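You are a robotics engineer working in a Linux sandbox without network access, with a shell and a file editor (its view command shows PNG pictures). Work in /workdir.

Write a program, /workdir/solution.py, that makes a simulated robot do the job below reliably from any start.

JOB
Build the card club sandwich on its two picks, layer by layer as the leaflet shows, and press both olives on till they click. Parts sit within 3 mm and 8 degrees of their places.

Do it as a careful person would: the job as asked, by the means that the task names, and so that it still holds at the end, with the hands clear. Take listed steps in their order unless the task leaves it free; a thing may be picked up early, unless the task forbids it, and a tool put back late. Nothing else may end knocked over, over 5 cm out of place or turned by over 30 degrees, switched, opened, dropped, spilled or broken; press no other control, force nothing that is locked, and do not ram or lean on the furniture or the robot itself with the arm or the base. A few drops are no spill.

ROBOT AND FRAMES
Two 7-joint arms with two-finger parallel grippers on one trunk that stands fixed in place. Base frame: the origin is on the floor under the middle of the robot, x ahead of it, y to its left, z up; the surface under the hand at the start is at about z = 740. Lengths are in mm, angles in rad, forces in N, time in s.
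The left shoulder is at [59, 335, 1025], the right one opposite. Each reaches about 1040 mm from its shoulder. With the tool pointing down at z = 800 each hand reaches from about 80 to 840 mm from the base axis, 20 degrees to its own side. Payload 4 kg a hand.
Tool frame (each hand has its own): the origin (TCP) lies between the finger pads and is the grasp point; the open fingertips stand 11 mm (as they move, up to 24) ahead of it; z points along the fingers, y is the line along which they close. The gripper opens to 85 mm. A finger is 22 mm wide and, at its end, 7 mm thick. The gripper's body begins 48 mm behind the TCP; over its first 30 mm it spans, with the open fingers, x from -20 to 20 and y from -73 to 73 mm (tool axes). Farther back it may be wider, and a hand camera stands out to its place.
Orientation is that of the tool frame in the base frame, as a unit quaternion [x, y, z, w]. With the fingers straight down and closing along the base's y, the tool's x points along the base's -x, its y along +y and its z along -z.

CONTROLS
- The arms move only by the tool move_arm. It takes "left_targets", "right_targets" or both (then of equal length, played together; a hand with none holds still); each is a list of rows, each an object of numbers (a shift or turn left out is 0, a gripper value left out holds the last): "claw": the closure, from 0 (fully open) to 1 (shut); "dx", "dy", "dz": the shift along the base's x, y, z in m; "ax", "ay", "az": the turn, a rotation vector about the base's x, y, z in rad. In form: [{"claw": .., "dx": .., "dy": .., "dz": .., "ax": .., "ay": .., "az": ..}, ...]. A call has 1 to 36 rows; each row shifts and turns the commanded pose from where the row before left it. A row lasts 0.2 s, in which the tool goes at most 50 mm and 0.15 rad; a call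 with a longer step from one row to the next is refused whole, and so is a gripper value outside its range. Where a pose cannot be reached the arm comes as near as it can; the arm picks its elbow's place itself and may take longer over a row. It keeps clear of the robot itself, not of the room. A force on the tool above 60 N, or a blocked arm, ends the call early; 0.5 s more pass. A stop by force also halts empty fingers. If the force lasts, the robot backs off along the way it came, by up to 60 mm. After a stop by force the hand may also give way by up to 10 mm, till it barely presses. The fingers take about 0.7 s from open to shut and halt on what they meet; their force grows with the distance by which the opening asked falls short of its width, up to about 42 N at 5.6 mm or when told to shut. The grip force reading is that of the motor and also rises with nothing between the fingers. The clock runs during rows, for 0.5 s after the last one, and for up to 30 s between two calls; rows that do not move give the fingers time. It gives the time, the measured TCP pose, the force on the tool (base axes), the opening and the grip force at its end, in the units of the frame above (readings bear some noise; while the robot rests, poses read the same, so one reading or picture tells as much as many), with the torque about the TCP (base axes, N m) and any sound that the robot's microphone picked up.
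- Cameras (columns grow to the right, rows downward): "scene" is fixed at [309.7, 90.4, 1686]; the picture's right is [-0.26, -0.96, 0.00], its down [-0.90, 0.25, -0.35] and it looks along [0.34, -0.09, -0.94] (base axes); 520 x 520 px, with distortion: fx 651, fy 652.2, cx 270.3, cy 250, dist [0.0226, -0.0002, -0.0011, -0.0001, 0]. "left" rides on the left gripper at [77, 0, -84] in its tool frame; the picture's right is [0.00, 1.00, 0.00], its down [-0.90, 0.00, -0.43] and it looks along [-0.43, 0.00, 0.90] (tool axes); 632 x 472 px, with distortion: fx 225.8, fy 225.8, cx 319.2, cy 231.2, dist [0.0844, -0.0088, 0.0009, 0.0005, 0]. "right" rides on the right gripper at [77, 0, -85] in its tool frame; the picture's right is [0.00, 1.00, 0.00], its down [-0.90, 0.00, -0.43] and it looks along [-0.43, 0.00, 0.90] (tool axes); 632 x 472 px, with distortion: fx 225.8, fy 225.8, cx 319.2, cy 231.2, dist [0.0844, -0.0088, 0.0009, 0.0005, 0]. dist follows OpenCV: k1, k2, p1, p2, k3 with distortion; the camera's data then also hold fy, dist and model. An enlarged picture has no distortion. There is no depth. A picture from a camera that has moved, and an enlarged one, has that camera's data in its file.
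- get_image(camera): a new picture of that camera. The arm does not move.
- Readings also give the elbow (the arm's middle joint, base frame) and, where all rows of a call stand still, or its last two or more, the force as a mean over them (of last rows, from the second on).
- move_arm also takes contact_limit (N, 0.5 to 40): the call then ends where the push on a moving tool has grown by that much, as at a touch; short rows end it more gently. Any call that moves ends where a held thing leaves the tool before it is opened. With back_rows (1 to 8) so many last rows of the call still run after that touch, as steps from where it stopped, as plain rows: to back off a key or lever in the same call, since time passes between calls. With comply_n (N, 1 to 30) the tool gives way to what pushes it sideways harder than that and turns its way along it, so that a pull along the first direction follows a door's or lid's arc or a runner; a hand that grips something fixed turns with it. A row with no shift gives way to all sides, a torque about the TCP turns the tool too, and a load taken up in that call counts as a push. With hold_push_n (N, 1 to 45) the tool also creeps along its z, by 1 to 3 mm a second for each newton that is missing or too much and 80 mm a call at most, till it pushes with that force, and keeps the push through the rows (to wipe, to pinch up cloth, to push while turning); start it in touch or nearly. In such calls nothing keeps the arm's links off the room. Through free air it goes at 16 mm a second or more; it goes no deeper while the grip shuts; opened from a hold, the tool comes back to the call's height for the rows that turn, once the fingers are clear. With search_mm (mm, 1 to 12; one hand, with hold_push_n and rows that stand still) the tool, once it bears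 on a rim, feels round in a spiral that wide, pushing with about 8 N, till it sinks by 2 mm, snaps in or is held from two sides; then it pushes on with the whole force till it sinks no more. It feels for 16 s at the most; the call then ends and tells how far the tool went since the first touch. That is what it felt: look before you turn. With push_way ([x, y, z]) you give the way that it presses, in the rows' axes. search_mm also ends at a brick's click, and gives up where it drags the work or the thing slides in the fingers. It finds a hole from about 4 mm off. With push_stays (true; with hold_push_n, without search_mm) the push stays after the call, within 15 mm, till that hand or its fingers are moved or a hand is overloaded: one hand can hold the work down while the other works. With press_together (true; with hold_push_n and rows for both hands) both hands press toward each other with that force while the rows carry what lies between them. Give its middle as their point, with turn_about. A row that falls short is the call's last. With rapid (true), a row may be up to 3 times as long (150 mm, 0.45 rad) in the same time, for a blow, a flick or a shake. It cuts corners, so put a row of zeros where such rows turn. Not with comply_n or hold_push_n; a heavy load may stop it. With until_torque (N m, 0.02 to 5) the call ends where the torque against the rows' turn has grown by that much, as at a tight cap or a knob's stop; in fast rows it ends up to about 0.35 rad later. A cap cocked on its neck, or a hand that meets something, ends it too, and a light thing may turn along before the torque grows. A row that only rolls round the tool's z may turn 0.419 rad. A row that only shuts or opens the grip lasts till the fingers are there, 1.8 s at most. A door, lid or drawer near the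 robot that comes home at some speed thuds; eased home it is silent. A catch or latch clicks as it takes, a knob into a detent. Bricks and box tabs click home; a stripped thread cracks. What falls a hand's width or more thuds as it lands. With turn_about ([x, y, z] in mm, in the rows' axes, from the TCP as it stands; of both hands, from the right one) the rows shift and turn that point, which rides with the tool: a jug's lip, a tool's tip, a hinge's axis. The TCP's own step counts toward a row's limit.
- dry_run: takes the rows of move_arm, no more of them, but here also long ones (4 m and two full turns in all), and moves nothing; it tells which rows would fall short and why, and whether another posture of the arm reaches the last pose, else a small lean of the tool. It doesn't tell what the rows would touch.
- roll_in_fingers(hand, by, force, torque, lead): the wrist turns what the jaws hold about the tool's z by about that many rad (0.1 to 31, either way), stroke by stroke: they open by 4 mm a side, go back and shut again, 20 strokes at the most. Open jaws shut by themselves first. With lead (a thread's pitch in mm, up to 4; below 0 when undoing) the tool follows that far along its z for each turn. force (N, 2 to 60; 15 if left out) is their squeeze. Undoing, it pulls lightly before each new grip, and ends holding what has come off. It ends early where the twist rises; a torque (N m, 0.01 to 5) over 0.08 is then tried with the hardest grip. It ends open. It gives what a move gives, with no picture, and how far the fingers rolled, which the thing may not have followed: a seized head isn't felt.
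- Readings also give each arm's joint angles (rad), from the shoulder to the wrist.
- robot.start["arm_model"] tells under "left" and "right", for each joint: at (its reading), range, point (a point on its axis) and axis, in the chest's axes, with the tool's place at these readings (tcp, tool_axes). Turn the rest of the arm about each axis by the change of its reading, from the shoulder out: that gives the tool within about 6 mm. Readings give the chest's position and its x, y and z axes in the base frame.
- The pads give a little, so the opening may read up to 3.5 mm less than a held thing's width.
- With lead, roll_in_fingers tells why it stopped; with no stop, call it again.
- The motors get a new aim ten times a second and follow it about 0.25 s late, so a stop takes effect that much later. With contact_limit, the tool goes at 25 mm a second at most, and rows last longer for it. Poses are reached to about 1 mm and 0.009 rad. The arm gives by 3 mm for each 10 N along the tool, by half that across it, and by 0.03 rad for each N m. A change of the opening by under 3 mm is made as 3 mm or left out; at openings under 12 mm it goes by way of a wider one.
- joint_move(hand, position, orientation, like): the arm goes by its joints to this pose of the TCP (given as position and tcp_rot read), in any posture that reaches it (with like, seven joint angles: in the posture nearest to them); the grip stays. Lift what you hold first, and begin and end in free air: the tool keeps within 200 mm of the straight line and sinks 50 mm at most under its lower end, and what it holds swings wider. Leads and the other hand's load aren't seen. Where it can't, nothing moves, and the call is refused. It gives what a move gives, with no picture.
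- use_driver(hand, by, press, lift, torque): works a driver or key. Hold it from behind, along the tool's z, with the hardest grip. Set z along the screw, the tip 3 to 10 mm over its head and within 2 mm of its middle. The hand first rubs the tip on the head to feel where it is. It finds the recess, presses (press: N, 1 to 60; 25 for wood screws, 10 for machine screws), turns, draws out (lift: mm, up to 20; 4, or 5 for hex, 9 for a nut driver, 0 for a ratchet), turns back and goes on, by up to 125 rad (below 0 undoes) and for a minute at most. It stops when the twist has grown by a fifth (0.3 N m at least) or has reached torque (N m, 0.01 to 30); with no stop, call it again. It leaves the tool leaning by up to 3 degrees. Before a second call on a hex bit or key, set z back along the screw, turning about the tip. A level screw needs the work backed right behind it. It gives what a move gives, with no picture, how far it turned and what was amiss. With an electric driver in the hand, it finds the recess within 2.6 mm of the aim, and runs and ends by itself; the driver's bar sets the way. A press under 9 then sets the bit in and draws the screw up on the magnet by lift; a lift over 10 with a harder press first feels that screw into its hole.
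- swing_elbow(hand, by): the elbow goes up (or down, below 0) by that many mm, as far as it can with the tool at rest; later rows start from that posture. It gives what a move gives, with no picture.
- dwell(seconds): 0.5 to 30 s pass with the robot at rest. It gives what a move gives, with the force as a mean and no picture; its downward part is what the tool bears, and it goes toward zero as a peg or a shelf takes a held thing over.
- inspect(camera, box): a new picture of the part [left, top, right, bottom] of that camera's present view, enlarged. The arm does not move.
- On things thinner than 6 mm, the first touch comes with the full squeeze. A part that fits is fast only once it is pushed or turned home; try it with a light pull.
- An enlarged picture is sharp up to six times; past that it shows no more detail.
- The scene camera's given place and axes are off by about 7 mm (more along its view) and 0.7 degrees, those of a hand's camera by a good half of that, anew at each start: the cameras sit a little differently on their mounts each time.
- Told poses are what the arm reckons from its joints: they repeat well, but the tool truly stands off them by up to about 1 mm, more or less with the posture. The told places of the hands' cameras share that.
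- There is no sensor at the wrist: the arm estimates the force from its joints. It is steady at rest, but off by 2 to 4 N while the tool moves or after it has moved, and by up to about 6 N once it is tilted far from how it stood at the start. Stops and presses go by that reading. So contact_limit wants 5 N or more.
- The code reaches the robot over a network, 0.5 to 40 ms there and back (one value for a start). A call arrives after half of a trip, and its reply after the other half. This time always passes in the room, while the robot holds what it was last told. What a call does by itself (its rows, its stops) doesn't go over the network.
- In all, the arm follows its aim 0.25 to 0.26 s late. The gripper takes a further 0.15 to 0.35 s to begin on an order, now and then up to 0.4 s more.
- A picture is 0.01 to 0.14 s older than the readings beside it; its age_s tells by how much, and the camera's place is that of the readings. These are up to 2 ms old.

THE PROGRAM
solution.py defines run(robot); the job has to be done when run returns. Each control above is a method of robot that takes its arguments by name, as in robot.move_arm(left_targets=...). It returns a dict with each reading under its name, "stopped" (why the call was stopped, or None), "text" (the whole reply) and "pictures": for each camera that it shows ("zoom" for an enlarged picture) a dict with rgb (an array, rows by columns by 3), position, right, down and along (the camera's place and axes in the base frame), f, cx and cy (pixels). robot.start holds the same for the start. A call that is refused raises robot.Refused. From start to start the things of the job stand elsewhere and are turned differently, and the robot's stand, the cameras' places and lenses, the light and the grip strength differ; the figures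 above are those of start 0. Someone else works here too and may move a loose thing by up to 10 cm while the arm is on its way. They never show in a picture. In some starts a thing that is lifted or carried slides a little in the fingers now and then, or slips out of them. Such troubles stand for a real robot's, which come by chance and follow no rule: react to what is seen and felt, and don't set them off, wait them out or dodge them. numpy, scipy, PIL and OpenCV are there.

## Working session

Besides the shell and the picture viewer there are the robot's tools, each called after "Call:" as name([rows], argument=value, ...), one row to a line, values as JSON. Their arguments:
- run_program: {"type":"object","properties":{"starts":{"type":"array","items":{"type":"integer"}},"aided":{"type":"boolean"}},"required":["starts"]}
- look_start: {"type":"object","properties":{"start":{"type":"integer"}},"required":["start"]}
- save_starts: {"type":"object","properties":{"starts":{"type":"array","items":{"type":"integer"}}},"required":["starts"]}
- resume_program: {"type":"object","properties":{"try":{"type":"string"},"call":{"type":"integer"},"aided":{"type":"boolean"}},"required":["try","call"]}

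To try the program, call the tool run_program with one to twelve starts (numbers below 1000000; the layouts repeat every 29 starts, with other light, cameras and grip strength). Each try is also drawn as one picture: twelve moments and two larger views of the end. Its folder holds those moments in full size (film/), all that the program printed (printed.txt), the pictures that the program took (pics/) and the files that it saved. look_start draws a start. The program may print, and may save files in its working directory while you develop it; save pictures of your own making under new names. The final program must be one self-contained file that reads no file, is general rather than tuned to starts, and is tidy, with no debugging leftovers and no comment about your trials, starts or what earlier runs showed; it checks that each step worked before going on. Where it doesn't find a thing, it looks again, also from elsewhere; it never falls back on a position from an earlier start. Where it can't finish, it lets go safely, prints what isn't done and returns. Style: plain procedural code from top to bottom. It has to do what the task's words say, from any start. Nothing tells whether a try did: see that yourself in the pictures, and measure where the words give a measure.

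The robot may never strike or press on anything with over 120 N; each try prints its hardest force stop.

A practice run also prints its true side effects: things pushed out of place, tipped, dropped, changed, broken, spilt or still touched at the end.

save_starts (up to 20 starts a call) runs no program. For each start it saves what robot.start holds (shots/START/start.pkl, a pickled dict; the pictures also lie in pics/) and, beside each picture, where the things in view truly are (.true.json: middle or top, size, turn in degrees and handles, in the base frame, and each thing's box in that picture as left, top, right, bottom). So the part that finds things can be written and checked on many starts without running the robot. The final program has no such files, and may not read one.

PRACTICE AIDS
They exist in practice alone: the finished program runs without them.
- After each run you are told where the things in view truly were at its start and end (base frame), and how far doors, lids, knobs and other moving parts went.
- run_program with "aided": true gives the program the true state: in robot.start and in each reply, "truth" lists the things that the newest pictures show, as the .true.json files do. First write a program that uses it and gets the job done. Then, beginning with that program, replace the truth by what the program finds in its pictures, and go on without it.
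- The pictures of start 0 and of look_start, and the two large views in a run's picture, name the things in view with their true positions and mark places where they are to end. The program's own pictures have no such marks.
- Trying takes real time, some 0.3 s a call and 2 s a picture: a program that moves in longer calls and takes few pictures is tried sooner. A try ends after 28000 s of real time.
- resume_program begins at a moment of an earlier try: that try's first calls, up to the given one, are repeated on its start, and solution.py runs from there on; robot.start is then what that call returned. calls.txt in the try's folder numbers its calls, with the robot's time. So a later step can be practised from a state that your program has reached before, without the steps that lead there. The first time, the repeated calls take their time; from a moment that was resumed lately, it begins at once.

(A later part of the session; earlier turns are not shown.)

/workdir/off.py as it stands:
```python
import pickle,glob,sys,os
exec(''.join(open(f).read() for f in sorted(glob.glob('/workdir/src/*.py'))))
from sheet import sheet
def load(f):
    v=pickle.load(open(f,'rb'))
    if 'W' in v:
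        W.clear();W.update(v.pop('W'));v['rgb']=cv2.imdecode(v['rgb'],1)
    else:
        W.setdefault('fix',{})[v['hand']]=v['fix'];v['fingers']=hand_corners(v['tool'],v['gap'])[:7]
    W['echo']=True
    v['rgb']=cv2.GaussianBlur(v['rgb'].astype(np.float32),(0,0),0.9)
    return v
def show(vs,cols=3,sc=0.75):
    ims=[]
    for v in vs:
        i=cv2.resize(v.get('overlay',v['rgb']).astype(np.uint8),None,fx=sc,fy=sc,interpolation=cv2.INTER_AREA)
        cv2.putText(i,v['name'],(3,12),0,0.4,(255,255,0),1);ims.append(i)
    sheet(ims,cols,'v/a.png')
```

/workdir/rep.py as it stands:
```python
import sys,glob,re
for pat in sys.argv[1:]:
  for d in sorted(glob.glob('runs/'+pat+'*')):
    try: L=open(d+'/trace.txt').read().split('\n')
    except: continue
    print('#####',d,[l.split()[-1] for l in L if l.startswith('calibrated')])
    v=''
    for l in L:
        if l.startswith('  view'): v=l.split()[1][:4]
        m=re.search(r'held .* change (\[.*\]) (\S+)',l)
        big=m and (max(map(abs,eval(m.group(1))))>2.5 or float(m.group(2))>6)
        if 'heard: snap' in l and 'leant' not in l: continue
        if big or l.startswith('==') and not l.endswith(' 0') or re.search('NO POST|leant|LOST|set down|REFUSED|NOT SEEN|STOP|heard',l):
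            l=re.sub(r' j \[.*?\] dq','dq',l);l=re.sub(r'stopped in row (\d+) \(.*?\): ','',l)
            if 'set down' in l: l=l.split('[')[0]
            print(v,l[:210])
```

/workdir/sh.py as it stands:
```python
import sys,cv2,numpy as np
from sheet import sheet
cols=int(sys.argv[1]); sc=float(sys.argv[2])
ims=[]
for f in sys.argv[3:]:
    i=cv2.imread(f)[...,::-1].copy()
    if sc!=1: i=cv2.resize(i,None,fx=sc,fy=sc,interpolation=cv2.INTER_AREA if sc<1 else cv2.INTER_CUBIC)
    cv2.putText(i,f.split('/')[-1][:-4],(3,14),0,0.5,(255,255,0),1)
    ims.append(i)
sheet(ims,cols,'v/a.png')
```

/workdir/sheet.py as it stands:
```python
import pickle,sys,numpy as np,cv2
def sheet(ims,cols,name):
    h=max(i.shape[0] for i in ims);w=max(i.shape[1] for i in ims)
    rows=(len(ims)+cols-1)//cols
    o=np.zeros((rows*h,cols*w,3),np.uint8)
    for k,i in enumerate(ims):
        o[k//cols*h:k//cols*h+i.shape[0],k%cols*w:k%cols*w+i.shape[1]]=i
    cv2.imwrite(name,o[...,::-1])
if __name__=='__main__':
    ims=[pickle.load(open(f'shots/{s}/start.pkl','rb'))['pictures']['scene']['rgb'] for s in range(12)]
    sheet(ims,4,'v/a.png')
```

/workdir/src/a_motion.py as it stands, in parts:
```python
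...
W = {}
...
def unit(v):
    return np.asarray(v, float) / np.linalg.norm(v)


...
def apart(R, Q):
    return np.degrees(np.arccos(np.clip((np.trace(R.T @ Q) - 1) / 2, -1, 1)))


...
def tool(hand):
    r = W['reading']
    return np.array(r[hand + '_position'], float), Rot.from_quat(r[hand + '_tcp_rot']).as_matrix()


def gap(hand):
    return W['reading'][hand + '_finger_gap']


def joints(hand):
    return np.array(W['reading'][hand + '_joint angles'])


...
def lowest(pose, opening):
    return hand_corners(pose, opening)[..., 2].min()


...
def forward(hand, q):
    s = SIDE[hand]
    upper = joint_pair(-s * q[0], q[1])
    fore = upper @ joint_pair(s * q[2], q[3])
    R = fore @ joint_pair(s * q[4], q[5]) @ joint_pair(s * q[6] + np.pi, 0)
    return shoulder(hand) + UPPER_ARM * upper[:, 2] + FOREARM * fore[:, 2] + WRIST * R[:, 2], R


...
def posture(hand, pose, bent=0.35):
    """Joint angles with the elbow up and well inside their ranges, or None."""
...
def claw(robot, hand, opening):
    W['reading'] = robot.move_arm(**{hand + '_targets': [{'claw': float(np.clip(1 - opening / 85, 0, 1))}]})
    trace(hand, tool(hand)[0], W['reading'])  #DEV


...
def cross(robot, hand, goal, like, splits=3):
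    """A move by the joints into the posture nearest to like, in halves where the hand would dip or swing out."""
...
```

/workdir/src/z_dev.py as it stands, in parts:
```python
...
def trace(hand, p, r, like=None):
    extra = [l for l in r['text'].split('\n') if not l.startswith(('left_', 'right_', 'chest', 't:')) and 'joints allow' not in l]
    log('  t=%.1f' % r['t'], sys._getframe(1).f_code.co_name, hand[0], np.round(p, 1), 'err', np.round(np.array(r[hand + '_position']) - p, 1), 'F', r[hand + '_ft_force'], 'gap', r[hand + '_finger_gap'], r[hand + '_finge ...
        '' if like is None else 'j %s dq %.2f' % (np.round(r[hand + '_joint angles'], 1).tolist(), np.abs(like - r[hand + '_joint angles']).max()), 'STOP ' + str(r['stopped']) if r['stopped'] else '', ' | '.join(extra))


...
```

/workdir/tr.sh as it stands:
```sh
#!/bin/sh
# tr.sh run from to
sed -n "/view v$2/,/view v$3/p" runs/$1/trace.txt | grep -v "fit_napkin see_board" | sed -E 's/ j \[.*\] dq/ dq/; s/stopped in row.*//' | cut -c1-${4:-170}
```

```bash
cd /workdir; python3 rep.py 016; du -sh runs; df -h . | tail -1
```

```text
##### runs/016_start1 ['0.48', '0.34']
v043   held onion NOT SEEN
v046   held onion NOT SEEN
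v047   held onion [-14.7, 1.0, 22.0] yaw 95.0 z [-0.08, 0.1, -0.99] change [-14.57, 2.15, 7.04] 28.36
v047 set down onion 
v047 == onion 1
v092 set down first olive 
v092 == first olive 1
##### runs/016_start10 ['0.55', '0.4']
##### runs/016_start11 ['0.28', '0.5']
v048   t=238.2 move l [690.6, -10.0, 809.6] err [-0.2, 0.3, 17.5] F [-0.1, -1.4, -1.4] gap 57.6 27.1  STOP the force on the tool changed by as much as was asked; the commanded pose now lies on the row's line, as far
v069 set down first olive 
v069 == first olive 1
##### runs/016_start13 ['0.66', '0.34']
v075 == second olive 1
v080   held second olive [-4.0, -0.0, 16.5] yaw 30.9 z [0.51, -0.86, 0.0] change [0.36, -0.05, -0.34] 7.89
v080 set down second olive 
v080 == second olive 2
##### runs/016_start6 ['0.36', '0.26']
v072 set down first olive 
v072 == first olive 1
##### runs/016_start7 ['0.6', '0.3']
v069   held first olive [-1.3, 0.9, 18.3] yaw -75.9 z [0.41, 0.43, 0.81] change [4.4, 0.92, -0.18] 158.56
v069 set down first olive 
v069 REFUSED right [691.95, 14.35, 890.6] [0.25, 0.99, -0.14, 1.21, -0.57, 0.64, -0.49] [-0.06, 0.84, -0.61, 1.64, -1.35, -0.55, 1.42] it found no way there; nothing moved
v069 REFUSED right [777.58, -27.79, 928.22] [0.09, 0.92, -0.37, 1.43, -0.96, 0.05, 0.47] [-0.06, 0.84, -0.61, 1.64, -1.35, -0.55, 1.42] it found no way there; nothing moved
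v069 REFUSED right [777.58, -27.79, 928.22] [0.09, 0.92, -0.37, 1.43, -0.96, 0.05, 0.47] [-0.02, 0.84, -0.56, 1.51, -1.46, -0.28, 1.26] it found no way there; nothing moved
v069 REFUSED right [691.95, 14.35, 890.6] [0.25, 0.99, -0.14, 1.21, -0.57, 0.64, -0.49] [-0.13, 0.97, -0.83, 1.4, -1.87, -0.28, 1.59] it found no way there; nothing moved
v069 REFUSED right [786.11, 40.6, 969.51] [0.06, 0.98, -0.48, 1.31, -1.22, 0.18, 0.55] [-0.13, 0.97, -0.83, 1.4, -1.87, -0.28, 1.59] it found no way there; nothing moved
v069 REFUSED right [691.95, 14.35, 890.6] [0.25, 0.99, -0.14, 1.21, -0.57, 0.64, -0.49] [-0.16, 1.12, -1.09, 1.27, -2.01, -0.3, 1.69] it found no way there; nothing moved
v069 REFUSED right [772.43, 162.96, 929.89] [0.22, 1.16, -0.43, 0.97, -1.05, 0.48, -0.32] [-0.13, 1.18, -1.19, 1.15, -2.31, -0.87, 1.75] it found no way there; nothing moved
v069 REFUSED right [772.43, 162.96, 929.89] [0.22, 1.16, -0.43, 0.97, -1.05, 0.48, -0.32] [0.02, 1.16, -0.88, 1.06, -1.73, -0.24, 0.8] it found no way there; nothing moved
v069 REFUSED right [663.76, 256.88, 914.85] [0.27, 1.32, -0.6, 0.89, -0.92, 0.68, -0.44] [-0.02, 1.5, -1.52, 0.98, -2.06, -0.48, 1.52] it found no way there; nothing moved
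v069 REFUSED right [561.65, -229.56, 884.58] [0.57, 1.14, 0.33, 0.79, 0.22, 1.84, -2.4] [0.12, 1.66, -1.74, 0.9, -2.22, -0.68, 1.71] it found no way there; nothing moved
v069 == first olive 1
##### runs/016_start8 ['0.36', '0.5']
##### runs/016_start9 ['0.7', '0.31']
v029   held lettuce [0.3, 0.1, 17.5] yaw 105.1 z [-0.01, -0.0, -1.0] change [-0.23, -0.12, 2.75] 1.38
v062   t=315.5 move l [600.2, 260.1, 879.2] err [0.4, -0.1, -39.7] F [-0.4, -1.5, -0.5] gap 51.3 0.1  STOP the held thing left the tool; the commanded pose is now the measured one the held thing left the tool; the c
v062 LOST seeded toast
v062 == seeded toast 1
v072 set down first olive 
v072 == first olive 1
v073 == first olive 2
1.6G	runs
/dev/vda        252G  3.1G   79G   4% /
```

```bash
cd /workdir && ./tr.sh 016_start1 040 049 | grep -v "t=.*cross" | cut -c1-160; echo; sed -n "/== first olive 0/,/view v071/p" runs/016_start7/trace.txt | cut -c1-210
```

```text
  view v040_take
    fit see_layer see_loose [650.3, -131.5, 754.9] yaw -75.0 z [0.0, 0.0, 1.0] moved [-0.46, 0.06, 0.28] hit 138 / 144
    layer onion 0.95 0.95 0.98
  grasp onion 10.73 right [648.8, -133.0, 770.0] yaw 45.0 z [0.1, 0.1, -0.99] 52.0
  t=192.6 move r [647.1, -134.7, 787.8] err [0.2, -0.5, -0.2] F [1.0, -0.6, -1.4] gap 64.8 0.1   
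  t=194.1 move r [648.8, -133.0, 770.0] err [0.2, -0.2, -0.5] F [0.3, -0.8, -1.3] gap 64.8 0.1   
  t=196.0 claw r [649.0, -132.5, 769.9] err [0.0, 0.0, 0.0] F [0.3, -0.8, -0.7] gap 52.1 15.7   
  t=197.9 move r [649.0, -132.5, 881.9] err [0.2, 0.0, 0.2] F [0.7, -1.1, -2.0] gap 52.1 16.0   
  view v041_measure_grip
    fit see_layer measure_grip [649.7, -130.7, 867.2] yaw -74.7 z [0.01, -0.0, 1.0] moved [2.17, 1.58, 0.09] hit 121 / 125
    layer onion 1.0 1.0 0.92
  held onion [-0.5, -1.1, 15.0] yaw 119.4 z [0.15, 0.02, -0.99] change [0.07, -1.09, -0.1] 0.7
  seat onion 3.43 [0.0, 0.0, 22.5] yaw 0.0 z [0.0, 0.0, 1.0]
  view v042_thread
    fit fit_napkin fit_board [676.4, 16.7, 762.5] yaw -63.1 z [0.0, -0.0, 1.0] moved [0.0, 0.0, -0.01] hit 151 / 151
  t=202.0 move r [676.2, 14.8, 858.0] err [-0.9, 0.3, -0.1] F [0.2, -0.2, -1.7] gap 52.1 16.1   
  view v043_measure_grip
    fit see_layer measure_grip [664.5, 7.4, 837.5] yaw -64.3 z [-0.29, -0.26, 0.92] moved [0.11, -0.6, -0.3] hit 44 / 129
    layer onion 0.37 0.37 0.29
    fit see_layer measure_grip [671.6, 0.1, 836.7] yaw -41.8 z [-0.33, -0.21, 0.92] moved [-1.02, -1.95, -2.8] hit 37 / 130
    layer onion 0.2 0.2 0.44
    fit see_layer measure_grip [680.6, 4.4, 843.8] yaw -67.1 z [-0.01, -0.45, 0.89] moved [2.76, 5.22, 7.05] hit 50 / 119
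    layer onion 0.35 0.35 0.52
  held onion NOT SEEN
  t=203.3 move r [676.2, 14.8, 866.0] err [0.5, -0.4, 0.4] F [0.5, -0.5, -1.2] gap 52.1 15.7   
  view v044_measure_grip
    fit see_layer measure_grip [677.1, 16.7, 851.5] yaw -62.9 z [0.01, -0.0, 1.0] moved [1.48, 2.13, 0.08] hit 120 / 126
    layer onion 1.0 1.0 0.88
  held onion [-0.2, -1.1, 15.0] yaw 119.3 z [0.15, 0.02, -0.99] change [0.36, -0.05, -0.02] 0.1
  seat onion 3.73 [0.0, 0.0, 22.5] yaw 0.0 z [0.0, 0.0, 1.0]
  t=204.4 move r [676.7, 14.4, 882.1] err [0.0, -0.1, -0.5] F [1.1, -0.7, -1.6] gap 52.1 15.5   
  view v045_thread
    fit fit_napkin fit_board [676.7, 16.6, 762.5] yaw -63.1 z [0.0, -0.0, 1.0] moved [0.0, -0.0, -0.0] hit 150 / 150
  t=208.3 move r [676.2, 14.4, 857.8] err [-0.0, -0.1, -0.1] F [0.1, -0.6, -0.9] gap 52.1 15.8   
  view v046_measure_grip
    fit see_layer measure_grip [664.7, 3.7, 833.5] yaw -45.3 z [-0.28, -0.24, 0.93] moved [-0.75, -1.56, -3.84] hit 49 / 134
    layer onion 0.38 0.38 0.33
    fit see_layer measure_grip [661.3, 12.4, 837.1] yaw -12.6 z [-0.35, -0.14, 0.93] moved [0.3, 0.4, 0.11] hit 27 / 118
    layer onion 0.17 0.17 0.31
    fit see_layer measure_grip [682.2, 4.9, 845.7] yaw -67.0 z [-0.01, -0.46, 0.89] moved [3.33, 6.2, 8.97] hit 57 / 119
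    layer onion 0.44 0.44 0.54
  held onion NOT SEEN
  t=209.6 move r [676.2, 14.4, 865.8] err [0.7, -0.0, 0.1] F [0.6, -1.3, -2.1] gap 52.1 15.7   
  view v047_measure_grip
    fit see_layer measure_grip [666.1, 5.0, 843.5] yaw -58.6 z [-0.28, -0.26, 0.93] moved [-0.06, -2.52, -2.41] hit 40 / 131
    layer onion 0.36 0.36 0.21
    fit see_layer measure_grip [672.7, -0.7, 844.9] yaw -43.4 z [-0.35, -0.16, 0.92] moved [-0.45, -2.76, -2.32] hit 39 / 132
    layer onion 0.26 0.26 0.35
    fit see_layer measure_grip [680.0, 0.0, 846.7] yaw -67.8 z [0.09, -0.36, 0.93] moved [1.17, 1.66, 1.87] hit 34 / 123
    layer onion 0.17 0.17 0.44
    fit see_layer measure_grip [671.9, 4.2, 842.0] yaw -37.5 z [-0.05, -0.23, 0.97] moved [-1.3, -2.93, -6.69] hit 66 / 138
    layer onion 0.51 0.57 0.31
  held onion [-14.7, 1.0, 22.0] yaw 95.0 z [-0.08, 0.1, -0.99] change [-14.57, 2.15, 7.04] 28.36
  seat onion inf None
set down onion [754.5, -95.7, 778.0] yaw 24.9 z [0.13, 0.05, -0.99]
  t=211.1 move r [676.9, 14.4, 882.3] err [-0.5, 0.0, -0.1] F [0.1, -0.6, -1.1] gap 52.1 16.1   
  t=217.3 move r [754.5, -95.7, 790.0] err [-0.1, 0.3, 0.6] F [-0.9, -0.4, -0.6] gap 51.6 16.6   
  t=219.0 move r [754.5, -95.7, 778.0] err [-0.2, -0.6, 1.0] F [0.4, -1.0, -1.0] gap 51.6 16.5   
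  t=220.0 claw r [754.3, -96.3, 779.1] err [0.0, 0.0, 0.0] F [0.5, -1.2, -0.9] gap 60.7 0.1   
  t=221.9 move r [754.3, -96.3, 880.0] err [0.3, 0.8, -0.9] F [0.0, -0.4, -1.2] gap 60.7 0.0   
== onion 1
  grasp onion 21.76 right [740.6, -106.4, 769.3] yaw 50.0 z [0.24, 0.28, -0.93] 52.0
  t=223.1 claw r [754.5, -95.6, 879.7] err [0.0, 0.0, 0.0] F [-0.3, -0.6, -1.3] gap 64.8 0.1   
  t=229.8 move r [732.9, -115.4, 799.0] err [0.0, 0.2, -0.4] F [1.3, -0.5, -0.9] gap 64.8 0.0   
  view v048_take
    fit see_layer see_loose [754.6, -95.8, 747.0] yaw -90.8 z [0.0, -0.01, 1.0] moved [-0.4, -1.59, -11.3] hit 142 / 144
    layer onion 1.0 1.0 0.96
  grasp onion 40.41 right [756.5, -94.9, 767.7] yaw 29.2 z [0.12, 0.07, -0.99] 52.0
  t=231.8 move r [732.9, -115.2, 880.4] err [-0.4, 0.1, 0.7] F [1.1, 0.3, -1.9] gap 64.8 0.1   
  t=232.5 claw r [732.4, -115.2, 880.6] err [0.0, 0.0, 0.0] F [0.8, 0.1, -1.9] gap 64.8 0.1   
  t=239.0 move r [752.7, -97.3, 799.3] err [-0.2, -0.5, -1.2] F [0.1, -0.1, -0.9] gap 64.8 0.1   
  view v049_take

== first olive 0
  grasp first olive 121.65 right [756.9, -173.0, 770.3] yaw 2.2 z [0.71, 0.03, -0.71] 23.76
  t=325.4 claw r [430.1, -469.6, 1000.0] err [0.0, 0.0, 0.0] F [-2.0, -0.1, -0.5] gap 36.3 0.0   
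  t=328.9 cross l [430.0, 470.0, 1000.0] err [0.0, 0.2, 0.3] F [-0.1, -0.2, -0.4] gap 66.7 0.1 j [-0.3, 0.3, 0.0, 1.7, -0.0, 1.2, 0.4] dq 0.05  
  t=334.6 cross r [734.3, -173.8, 883.7] err [-0.5, 0.0, -0.0] F [-2.4, 1.1, -0.3] gap 36.3 0.0 j [-0.1, 0.8, -0.6, 1.7, -1.3, -0.6, 1.3] dq 0.03  
  t=339.0 move r [734.3, -173.8, 792.9] err [0.4, -0.2, 0.1] F [-2.3, -0.4, 0.0] gap 36.3 0.0   
  view v068_take
    fit match_olive see_loose_olive [763.9, -175.3, 755.8] yaw 40.9 z [-0.73, 0.68, 0.1] moved [-0.61, 0.11, 2.22] hit 84 / 96
    fit fit_olive match_olive [763.8, -175.3, 756.5] yaw 40.2 z [-0.73, 0.67, 0.13] moved [-0.16, 0.0, 0.69] hit 85 / 96
    olive 1160 0.89
  grasp first olive 108.89 right [755.1, -175.7, 770.3] yaw 2.3 z [0.71, 0.03, -0.71] 23.76
  t=340.7 move r [742.4, -176.2, 783.0] err [-0.1, 0.2, -0.6] F [-2.2, 0.1, 0.8] gap 36.3 0.1   
  t=342.2 move r [755.1, -175.7, 770.3] err [-0.3, -0.0, 0.3] F [-1.2, -0.7, 0.0] gap 36.3 0.1   
  t=343.4 claw r [755.3, -175.6, 771.1] err [0.0, 0.0, 0.0] F [-1.2, -0.3, -0.2] gap 21.1 23.1   
  t=345.3 move r [755.3, -175.6, 884.6] err [-0.4, 0.1, -0.3] F [-2.0, 1.0, -0.2] gap 21.1 22.7   
  view v069_measure_grip
    fit fit_olive see_held_olive [765.2, -175.3, 868.7] yaw 55.8 z [-0.82, 0.57, -0.01] moved [1.23, -0.09, 1.5] hit 42 / 63
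    fit match_olive see_held_olive [767.7, -176.3, 869.9] yaw 69.4 z [0.78, -0.34, -0.53] moved [-0.57, 0.1, 2.2] hit 46 / 65
    fit fit_olive match_olive [767.0, -176.0, 870.4] yaw 67.2 z [0.87, -0.4, -0.28] moved [-0.79, 0.29, 0.52] hit 50 / 58
    olive 732 0.86
  held first olive [-1.3, 0.9, 18.3] yaw -75.9 z [0.41, 0.43, 0.81] change [4.4, 0.92, -0.18] 158.56
  seat first olive inf None
set down first olive [561.7, -229.6, 770.1] yaw -118.0 z [-0.33, -0.62, -0.71]
REFUSED right [691.95, 14.35, 890.6] [0.25, 0.99, -0.14, 1.21, -0.57, 0.64, -0.49] [-0.06, 0.84, -0.61, 1.64, -1.35, -0.55, 1.42] it found no way there; nothing moved
REFUSED right [777.58, -27.79, 928.22] [0.09, 0.92, -0.37, 1.43, -0.96, 0.05, 0.47] [-0.06, 0.84, -0.61, 1.64, -1.35, -0.55, 1.42] it found no way there; nothing moved
  t=347.7 cross r [784.8, -95.5, 923.7] err [0.1, 0.3, 0.6] F [-1.8, 0.3, -0.4] gap 21.1 22.5 j [-0.0, 0.8, -0.6, 1.5, -1.5, -0.3, 1.3] dq 0.32  
REFUSED right [777.58, -27.79, 928.22] [0.09, 0.92, -0.37, 1.43, -0.96, 0.05, 0.47] [-0.02, 0.84, -0.56, 1.51, -1.46, -0.28, 1.26] it found no way there; nothing moved
  t=349.3 move r [777.6, -27.8, 928.2] err [0.4, 0.2, 0.1] F [0.1, -0.6, -0.2] gap 21.1 22.5   
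REFUSED right [691.95, 14.35, 890.6] [0.25, 0.99, -0.14, 1.21, -0.57, 0.64, -0.49] [-0.13, 0.97, -0.83, 1.4, -1.87, -0.28, 1.59] it found no way there; nothing moved
REFUSED right [786.11, 40.6, 969.51] [0.06, 0.98, -0.48, 1.31, -1.22, 0.18, 0.55] [-0.13, 0.97, -0.83, 1.4, -1.87, -0.28, 1.59] it found no way there; nothing moved
  t=351.0 move r [786.1, 40.6, 969.5] err [-0.8, -0.4, -0.8] F [1.7, -0.5, 0.7] gap 21.1 22.4   
REFUSED right [691.95, 14.35, 890.6] [0.25, 0.99, -0.14, 1.21, -0.57, 0.64, -0.49] [-0.16, 1.12, -1.09, 1.27, -2.01, -0.3, 1.69] it found no way there; nothing moved
  t=353.1 move r [691.9, 14.3, 890.6] err [0.4, -0.0, 0.4] F [1.3, 0.7, 0.3] gap 21.1 22.8   
REFUSED right [772.43, 162.96, 929.89] [0.22, 1.16, -0.43, 0.97, -1.05, 0.48, -0.32] [-0.13, 1.18, -1.19, 1.15, -2.31, -0.87, 1.75] it found no way there; nothing moved
  t=356.6 cross r [862.9, 51.4, 947.9] err [0.4, 0.2, 0.7] F [0.0, -0.2, 0.0] gap 21.1 22.9 j [0.0, 1.2, -0.9, 1.1, -1.7, -0.2, 0.8] dq 0.09  
REFUSED right [772.43, 162.96, 929.89] [0.22, 1.16, -0.43, 0.97, -1.05, 0.48, -0.32] [0.02, 1.16, -0.88, 1.06, -1.73, -0.24, 0.8] it found no way there; nothing moved
  t=359.0 move r [772.4, 163.0, 929.9] err [-1.0, -0.5, -0.1] F [2.2, -0.5, -0.5] gap 21.1 23.2   
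REFUSED right [663.76, 256.88, 914.85] [0.27, 1.32, -0.6, 0.89, -0.92, 0.68, -0.44] [-0.02, 1.5, -1.52, 0.98, -2.06, -0.48, 1.52] it found no way there; nothing moved
  t=361.3 move r [663.8, 256.9, 914.8] err [-0.6, 0.3, -0.1] F [2.6, -1.0, -1.1] gap 21.1 23.3   
REFUSED right [561.65, -229.56, 884.58] [0.57, 1.14, 0.33, 0.79, 0.22, 1.84, -2.4] [0.12, 1.66, -1.74, 0.9, -2.22, -0.68, 1.71] it found no way there; nothing moved
  t=367.0 move r [561.7, -229.6, 884.6] err [-0.7, -0.7, -0.1] F [-3.7, 0.3, -0.4] gap 21.1 22.3   
  t=371.8 move r [561.7, -229.6, 782.1] err [-0.2, -0.2, 0.0] F [-3.3, 0.0, -0.5] gap 21.1 22.6   
  t=373.5 move r [561.7, -229.6, 770.1] err [0.0, -0.3, 0.4] F [-4.0, -0.4, 1.6] gap 21.1 23.1   
  t=374.6 claw r [561.6, -229.9, 770.2] err [0.0, 0.0, 0.0] F [-3.8, -0.5, -0.3] gap 30.0 0.1   
  t=376.6 move r [561.6, -229.9, 884.1] err [-0.3, -0.3, -0.0] F [-2.7, -0.6, -0.8] gap 30.0 0.1   
== first olive 1
  grasp first olive 27.81 right [547.7, -245.5, 771.7] yaw -144.6 z [0.21, 0.15, -0.97] 17.91
  t=377.7 claw r [561.3, -230.1, 884.0] err [0.0, 0.0, 0.0] F [-2.7, -0.6, -0.7] gap 30.0 0.1   
  t=387.2 cross r [540.9, -250.3, 885.2] err [-0.1, 0.2, 0.6] F [-0.8, 1.2, -0.4] gap 30.0 0.1 j [0.1, 0.5, 0.0, 1.9, -0.3, 0.6, -2.4] dq 0.05  
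  t=391.2 move r [540.9, -250.3, 802.6] err [-0.0, -0.1, -0.7] F [-1.1, 1.0, 0.1] gap 30.0 0.1   
  view v070_take
    fit match_olive see_loose_olive [554.7, -241.6, 756.2] yaw -53.9 z [0.83, 0.56, -0.04] moved [-0.1, -0.11, 0.61] hit 72 / 72
    fit fit_olive match_olive [554.8, -241.5, 756.0] yaw -53.4 z [0.82, 0.57, -0.04] moved [0.14, 0.14, -0.19] hit 71 / 72
    olive 611 0.99
  grasp first olive 19.92 right [556.5, -240.3, 769.7] yaw 34.6 z [-0.0, -0.0, -1.0] 17.98
  t=393.4 move r [540.9, -250.4, 885.3] err [0.0, -0.4, 1.1] F [-1.0, 0.6, 0.5] gap 30.0 0.1   
  t=394.1 claw r [540.7, -250.8, 886.0] err [0.0, 0.0, 0.0] F [-1.0, 0.6, 0.5] gap 30.0 0.0   
  t=403.0 cross r [556.5, -240.3, 883.2] err [-0.1, 0.5, 0.0] F [-0.9, 0.8, -0.2] gap 30.0 0.0 j [0.2, 0.6, -0.0, 1.5, 0.0, 1.0, 0.4] dq 0.02  
  t=406.9 move r [556.5, -240.3, 801.7] err [-0.1, -0.5, -0.5] F [-1.4, 1.4, 0.7] gap 30.0 0.0   
  view v071_take
```

```bash
cd /workdir && python3 sh.py 3 0.8 runs/016_start1/v04{1,3,5,7}*.jpg runs/016_start7/v06{8,9}*.jpg runs/016_start13/v0{75,79,80}*.jpg
```

```text
(no output)
```

View /workdir/v/a.png

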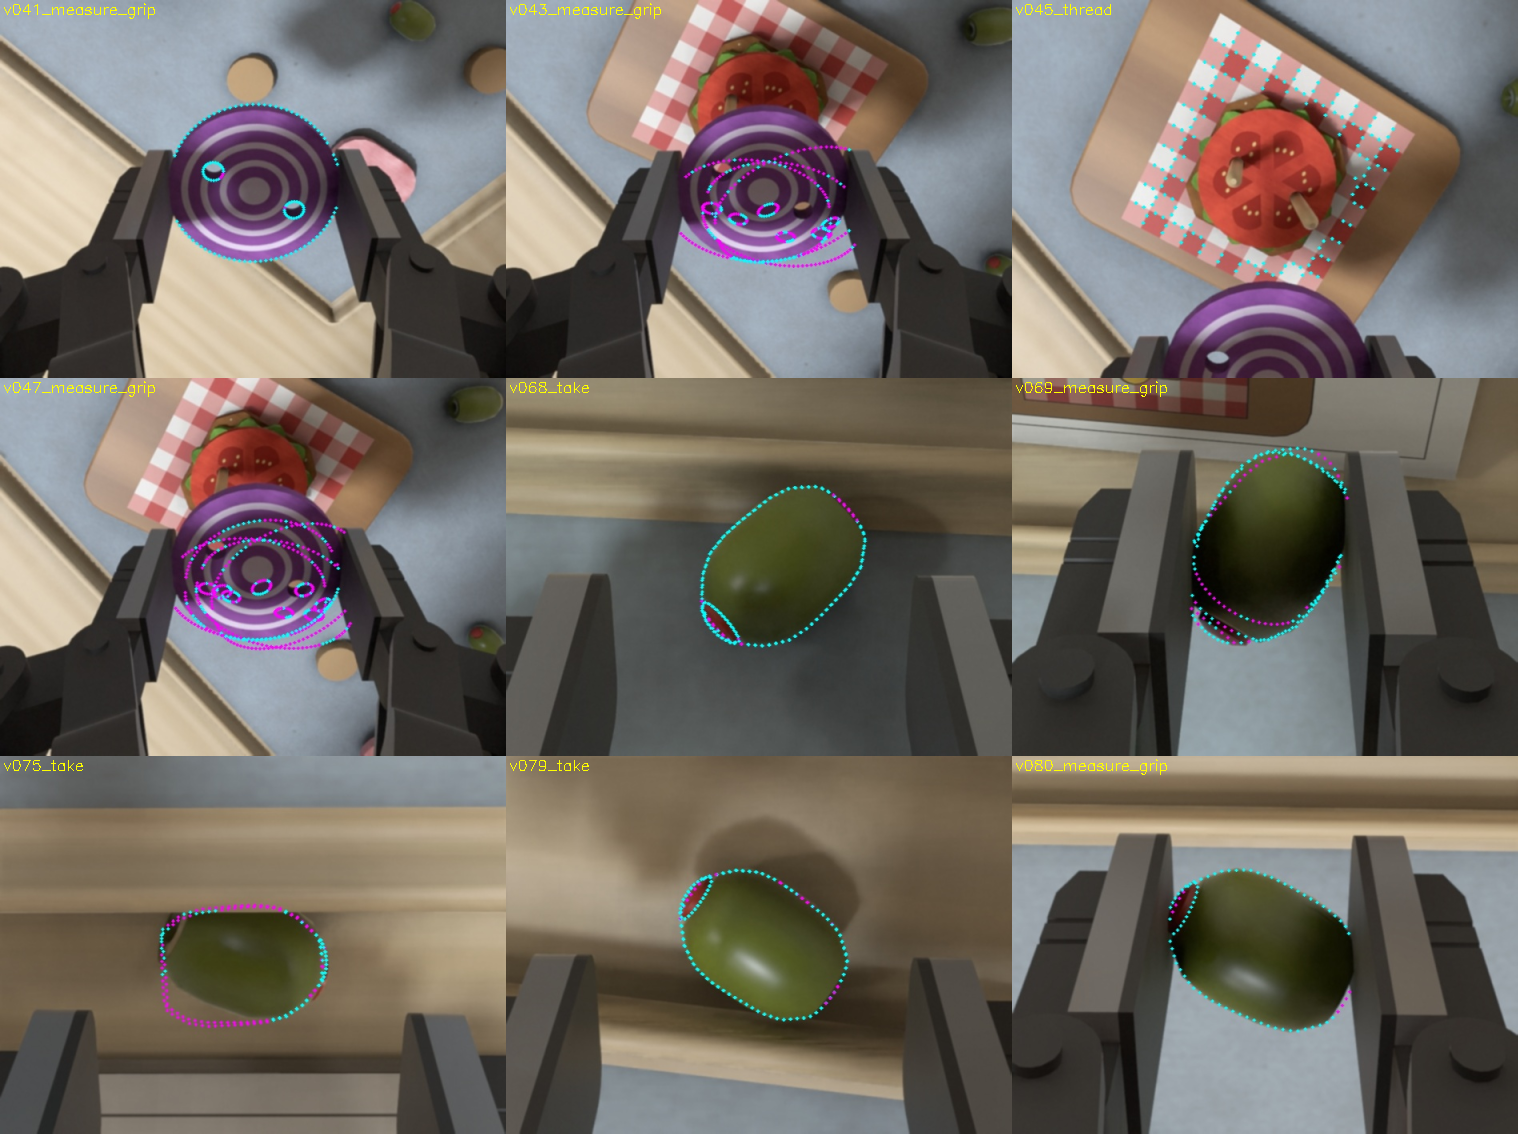

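```bash
cd /workdir && cat > t6.py <<'EOF'
exec(open('off.py').read())
import re
def an(q0,q1,hand='right'):
    P=np.array([forward(hand,q)[0] for q in np.linspace(q0,q1,21)])
    d=unit(P[-1]-P[0]);dev=np.linalg.norm(np.cross(P-P[0],d),axis=1).max()
    return round(dev),round(min(P[0,2],P[-1,2])-P[:,2].min()),np.round(P[0]),np.round(P[-1])
print(an([0.2,1.0,0,0.7,0,1.1,0.1],[0.34,0.64,0,1.64,-0.58,0.5,-2.25]))
for l in open('runs/016_start7/trace.txt'):
    if l.startswith('REFUSED'):
        g,like,q0=map(eval,re.findall(r'\[.*?\]',l));print(g,an(q0,like))
EOF
python3 t6.py; grep -h -A3 "joint_move" runs/016_start7/calls.txt | head -8; grep -n -i "refus" runs/016_start7/calls.txt | head -3
```

```text
(32, 0, array([ 813., -182.,  920.]), array([612., -53., 887.]))
[691.95, 14.35, 890.6] (78, 0, array([ 757., -174.,  882.]), array([697.,  14., 815.]))
[777.58, -27.79, 928.22] (19, 0, array([ 757., -174.,  882.]), array([779., -34., 872.]))
[777.58, -27.79, 928.22] (13, 0, array([787., -97., 918.]), array([779., -34., 872.]))
[691.95, 14.35, 890.6] (70, 0, array([782., -33., 920.]), array([697.,  14., 815.]))
[786.11, 40.6, 969.51] (24, 0, array([782., -33., 920.]), array([789.,  34., 914.]))
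[691.95, 14.35, 890.6] (53, 0, array([788.,  42., 957.]), array([697.,  14., 815.]))
[772.43, 162.96, 929.89] (134, 5, array([696.,  16., 876.]), array([775., 165., 912.]))
[772.43, 162.96, 929.89] (39, 0, array([864.,  53., 941.]), array([775., 165., 912.]))
[663.76, 256.88, 914.85] (65, 0, array([771., 170., 922.]), array([661., 260., 874.]))
[561.65, -229.56, 884.58] (182, 153, array([656., 268., 898.]), array([ 561., -229.,  884.]))
1 7.9 s joint_move
2 14.6 s joint_move
3 18.4 s joint_move
4 18.4 s inspect
5 19.5 s inspect
6 28.0 s joint_move
7 28.0 s inspect
8 34.4 s joint_move
```

```bash
cd /workdir && grep -E "^[0-9]+ 34[5-9]" runs/016_start7/calls.txt; grep -E "^[0-9]+ 41[0-1]" runs/015_start0/calls.txt | head -3; cat src/a_motion.py > solution.py; cat >> solution.py <<'EOF'
def trace(*a): pass
def run(robot):
    W['reading']=robot.start;W['clicked']=False
    h='right';home=tool(h);q0=joints(h);print(q0,home[0],gap(h))
    def tryit(goal,like,label):
        try:
            kw={} if like is None else dict(like=list(map(float,like)))
            W['reading']=robot.joint_move(hand=h,position=goal[0].tolist(),orientation=Rot.from_matrix(goal[1]).as_quat().tolist(),**kw)
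            print(label,'OK',np.round(joints(h),2),W['reading']['t'])
        except robot.Refused as e:
            print(label,'REFUSED',e);return
        try: W['reading']=robot.joint_move(hand=h,position=home[0].tolist(),orientation=Rot.from_matrix(home[1]).as_quat().tolist(),like=q0.tolist())
        except robot.Refused as e: print('  back refused')
    like=np.array([0.25, 0.99, -0.14, 1.21, -0.57, 0.64, -0.49])
    g=(np.array([691.95, 14.35, 890.6]),forward(h,like)[1])
    tryit(g,like,'as before')
    tryit(g,None,'no like')
    print(posture(h,g))
    tryit(g,posture(h,g),'exact like')
    for j in range(7):
        for d in (0.6,-0.6,1.2):
            if j<4 and d>1: continue
            q=q0.copy();q[j]+=d*(0.3 if j<4 else 1);P=forward(h,q)
            if lowest(P,21)>800 and P[0][0]<830: tryit(P,q,'joint %d %+.1f'%(j+1,d))
EOF
```

```text
206 345.3 s move_arm
207 345.3 s inspect
208 347.7 s joint_move
209 349.3 s move_arm
228 410.2 s move_arm
229 410.2 s inspect
230 411.0 s inspect
```

Call:
resume_program(try="runs/016_start7", call=206)

```text
start 7: the program ran to its end; ended at 406 s after 28 calls; force stops 0; side effects: club olive0 is still touched; picture: runs/017_start7/film.png
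truly, at the start (base frame, mm): sandwich board with two picks middle [618.0, -59.0, 788.0], turned 83.0 degrees; card lettuce leaf middle [705.0, -290.0, 755.0], turned -82.0 degrees; card tomato round middle [600.0, 110.0, 756.0], turned -102.0 degrees; card onion round middle [600.0, -190.0, 755.0], turned -75.0 degrees; pale card toast middle [705.0, 210.0, 757.0], turned -96.0 degrees; thick card ham middle [600.0, -290.0, 755.0], turned -80.0 degrees; thick card cheese middle [705.0, 110.0, 755.0], turned -104.0 degrees; seeded card toast middle [600.0, 210.0, 757.0], turned -85.0 degrees; wooden olive middle [766.0, -174.0, 754.0], turned 136.0 degrees; wooden olive middle [722.0, -222.0, 754.0], turned -105.0 degrees; sandwich project tray middle [645.0, -40.0, 748.0], turned -90.0 degrees
truly, at the end (base frame, mm): sandwich board with two picks middle [619.0, -58.0, 788.0], turned 83.0 degrees; card lettuce leaf middle [619.0, -58.0, 774.0], turned -97.0 degrees; card tomato round middle [619.0, -58.0, 780.0], turned -97.0 degrees; card onion round middle [619.0, -58.0, 785.0], turned -98.0 degrees; pale card toast middle [619.0, -58.0, 792.0], turned -98.0 degrees; thick card ham middle [620.0, -58.0, 799.0], turned -97.0 degrees; thick card cheese middle [620.0, -58.0, 804.0], turned -97.0 degrees; seeded card toast middle [619.0, -58.0, 811.0], turned -97.0 degrees; wooden olive middle [769.0, -177.0, 866.0], turned -77.0 degrees; wooden olive middle [719.0, -221.0, 754.0], turned 166.0 degrees; club sandwich leaflet middle [909.0, -18.0, 873.0], turned -93.0 degrees; sandwich project tray middle [645.0, -40.0, 748.0], turned -90.0 degrees
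[-0.065  0.845 -0.606  1.637 -1.353 -0.548  1.422] [ 755.3 -175.6  884.2] 21.1
as before REFUSED it found no way there; nothing moved
no like REFUSED it found no way there; nothing moved
[ 3.21662213e-01  8.74951112e-01 -5.21654193e-17  1.17959311e+00
 -6.37443538e-01  7.93741769e-01 -5.28832938e-01]
exact like REFUSED it found no way there; nothing moved
joint 1 +0.6 OK [ 0.1   0.86 -0.62  1.63 -1.33 -0.55  1.42] 346.5
joint 1 -0.6 OK [-0.21  0.84 -0.54  1.62 -1.37 -0.5   1.42] 349.6
joint 2 -0.6 OK [-0.04  0.66 -0.54  1.64 -1.34 -0.51  1.39] 353.4
joint 3 +0.6 OK [-0.07  0.85 -0.41  1.64 -1.33 -0.53  1.4 ] 356.4
joint 3 -0.6 OK [-0.03  0.84 -0.71  1.63 -1.35 -0.5   1.4 ] 358.7
joint 5 +0.6 OK [-0.04  0.84 -0.54  1.63 -0.71 -0.51  1.35] 363.9
joint 5 +1.2 OK [-0.05  0.85 -0.57  1.63 -0.12 -0.55  1.38] 371.4
joint 6 +0.6 OK [-0.06  0.85 -0.58  1.63 -1.33  0.07  1.4 ] 379.3
joint 6 -0.6 OK [-0.06  0.85 -0.59  1.63 -1.35 -1.13  1.42] 384.1
joint 6 +1.2 REFUSED it found no way there; nothing moved
joint 7 +0.6 OK [-0.03  0.84 -0.53  1.63 -1.36 -0.5   2.  ] 389.0
joint 7 -0.6 OK [-0.07  0.86 -0.59  1.63 -1.35 -0.53  0.82] 393.8
joint 7 +1.2 OK [-0.03  0.84 -0.53  1.63 -1.36 -0.5   2.6 ] 401.1
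```

```bash
cd /workdir && cat > t6.py <<'EOF'
exec(open('off.py').read())
import re
def an(q0,q1,hand='right'):
    F=[forward(hand,q) for q in np.linspace(q0,q1,21)]
    P=np.array([f[0] for f in F])
    d=unit(P[-1]-P[0]);dev=np.linalg.norm(np.cross(P-P[0],d),axis=1).max()
    return round(dev),round(min(P[0,2],P[-1,2])-P[:,2].min()),np.round(P[0]),np.round(P[-1]),'turn',round(apart(F[0][1],F[-1][1])),'tiltz',round(np.degrees(np.arccos(F[0][1][:,2]@F[-1][1][:,2]))),'upright',round(np.degrees(np.arccos(F[0][1][2]@F[-1][1][2])))
q0=np.array([-0.065,0.845,-0.606,1.637,-1.353,-0.548,1.422])
print(an(q0,[0.3216,0.875,0,1.18,-0.637,0.794,-0.529]))
for j,d in ((5,1.2),(5,.6),(4,1.2),(6,1.2)):
    q=q0.copy();q[j]+=d;print(j+1,d,an(q0,q))
v=load('runs/015_start0/v078_measure_grip.pkl');print(joints('right'));print(an(joints('right'),[0.34,0.64,0,1.64,-0.58,0.5,-2.25]))
EOF
python3 t6.py
```

```text
(78, 0, array([ 758., -179.,  879.]), array([692.,  14., 890.]), 'turn', 63, 'tiltz', 42, 'upright', 60)
6 1.2 (54, 2, array([ 758., -179.,  879.]), array([579., 100., 989.]), 'turn', 69, 'tiltz', 69, 'upright', 48)
6 0.6 (14, 2, array([ 758., -179.,  879.]), array([696.,  -9., 899.]), 'turn', 34, 'tiltz', 34, 'upright', 24)
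5 1.2 (28, 0, array([ 758., -179.,  879.]), array([ 813.,  -69., 1013.]), 'turn', 69, 'tiltz', 34, 'upright', 50)<string>:52: RuntimeWarning: invalid value encountered in divide
Traceback (most recent call last):
  File "/workdir/t6.py", line 11, in <module>
    q=q0.copy();q[j]+=d;print(j+1,d,an(q0,q))
                                    ~~^^^^^^
  File "/workdir/t6.py", line 7, in an
    return round(dev),round(min(P[0,2],P[-1,2])-P[:,2].min()),np.round(P[0]),np.round(P[-1]),'turn',round(apart(F[0][1],F[-1][1])),'tiltz',round(np.degrees(np.arccos(F[0][1][:,2]@F[-1][1][:,2]))),'upright',round(np.degrees(np.arccos(F[0][1][2]@F[-1][1][2])))
           ~~~~~^^^^^
ValueError: cannot convert float NaN to integer
```

```bash
cd /workdir && cat src/a_motion.py > solution.py; cat >> solution.py <<'EOF'
def trace(*a): pass
def run(robot):
    W['reading']=robot.start;W['clicked']=False
    h='right';S={}
    def sethome(): S['home']=tool(h);S['q0']=joints(h);print('HOME',S['q0'],S['home'][0],gap(h))
    def go(goal,like):
        W['reading']=robot.joint_move(hand=h,position=goal[0].tolist(),orientation=Rot.from_matrix(goal[1]).as_quat().tolist(),like=list(map(float,like)))
    def tryit(q,label):
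        goal=forward(h,q)
        try:
            go(goal,q);print(label,np.round(goal[0]),'OK',np.round(joints(h),2))
        except robot.Refused as e:
            print(label,np.round(goal[0]),'REFUSED');return
        try: go(S['home'],S['q0'])
        except robot.Refused as e: print('  back refused')
    def series():
        sethome()
        for d in (0.8,1.0,1.2,1.5):
            tryit(S['q0']+d*np.eye(7)[5],'j6 %.1f'%d)
        tryit(np.array([0.3216,0.875,0,1.18,-0.637,0.794,-0.529])+(S['q0']-first)*[1,1,0,0,0,0,0],'orig')
    first=joints(h)
    series()
    q=first+[0,-0.25,0,0,0,0,0];go(forward(h,q),q);series()
    q=first+[-0.4,0,0,0,0,0,0];go(forward(h,q),q);series()
    go(forward(h,first),first);claw(robot,h,30);series()
EOF
```

```text
(no output)
```

Call:
resume_program(try="runs/016_start7", call=206)

```text
start 7: the program ran to its end; ended at 414 s after 31 calls; force stops 0; side effects: none; picture: runs/018_start7/film.png
truly, at the start (base frame, mm): sandwich board with two picks middle [618.0, -59.0, 788.0], turned 83.0 degrees; card lettuce leaf middle [705.0, -290.0, 755.0], turned -82.0 degrees; card tomato round middle [600.0, 110.0, 756.0], turned -102.0 degrees; card onion round middle [600.0, -190.0, 755.0], turned -75.0 degrees; pale card toast middle [705.0, 210.0, 757.0], turned -96.0 degrees; thick card ham middle [600.0, -290.0, 755.0], turned -80.0 degrees; thick card cheese middle [705.0, 110.0, 755.0], turned -104.0 degrees; seeded card toast middle [600.0, 210.0, 757.0], turned -85.0 degrees; wooden olive middle [766.0, -174.0, 754.0], turned 136.0 degrees; wooden olive middle [722.0, -222.0, 754.0], turned -105.0 degrees; sandwich project tray middle [645.0, -40.0, 748.0], turned -90.0 degrees
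truly, at the end (base frame, mm): sandwich board with two picks middle [619.0, -58.0, 788.0], turned 83.0 degrees; card lettuce leaf middle [619.0, -58.0, 774.0], turned -97.0 degrees; card tomato round middle [619.0, -58.0, 780.0], turned -97.0 degrees; pale card toast middle [619.0, -58.0, 792.0], turned -98.0 degrees; thick card ham middle [620.0, -58.0, 799.0], turned -97.0 degrees; thick card cheese middle [620.0, -58.0, 804.0], turned -97.0 degrees; seeded card toast middle [619.0, -58.0, 811.0], turned -97.0 degrees; wooden olive middle [702.0, -187.0, 754.0], turned -57.0 degrees; wooden olive middle [719.0, -221.0, 754.0], turned 166.0 degrees; club sandwich leaflet middle [909.0, -18.0, 873.0], turned -93.0 degrees; sandwich project tray middle [645.0, -40.0, 748.0], turned -90.0 degrees
HOME [-0.065  0.845 -0.606  1.637 -1.353 -0.548  1.422] [ 755.3 -175.6  884.2] 21.1
j6 0.8 [662.  37. 922.] OK [-0.09  0.87 -0.65  1.63 -1.33  0.22  1.43]
j6 1.0 [622.  74. 953.] REFUSED
j6 1.2 [579. 100. 989.] REFUSED
j6 1.5 [ 513.  117. 1051.] REFUSED
orig [692.  14. 890.] REFUSED
HOME [-0.031  0.588 -0.531  1.628 -1.365 -0.496  1.417] [ 773.2 -180.3 1053.7] 21.1
j6 0.8 [ 672.   32. 1065.] REFUSED
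j6 1.0 [ 626.   69. 1084.] REFUSED
j6 1.2 [ 576.   95. 1108.] REFUSED
j6 1.5 [ 496.  113. 1152.] REFUSED
orig [ 690.   39. 1075.] REFUSED
HOME [-0.438  0.841 -0.536  1.627 -1.346 -0.492  1.4  ] [ 763.9 -464.2  878.8] 21.1
j6 0.8 [ 758. -233.  915.] OK [-0.46  0.86 -0.55  1.62 -1.32  0.31  1.4 ]
j6 1.0 [ 735. -184.  944.] REFUSED
j6 1.2 [ 705. -143.  980.] REFUSED
j6 1.5 [ 650. -101. 1041.] REFUSED
orig [ 776. -240.  893.] REFUSED
HOME [-0.04   0.84  -0.543  1.632 -1.354 -0.499  1.405] [ 758.2 -179.3  878.4] 30.0
j6 0.8 [661.  32. 915.] OK [-0.05  0.86 -0.56  1.63 -1.35  0.3   1.42]
j6 1.0 [621.  68. 945.] OK [-0.05  0.85 -0.54  1.63 -1.35  0.51  1.42]
j6 1.2 [578.  94. 981.] OK [-0.05  0.85 -0.55  1.63 -1.34  0.7   1.4 ]
j6 1.5 [ 512.  112. 1043.] OK [-0.06  0.86 -0.56  1.63 -1.34  1.    1.41]
orig [683.  30. 894.] OK [ 0.34  0.86  0.01  1.2  -0.65  0.79 -0.51]
```

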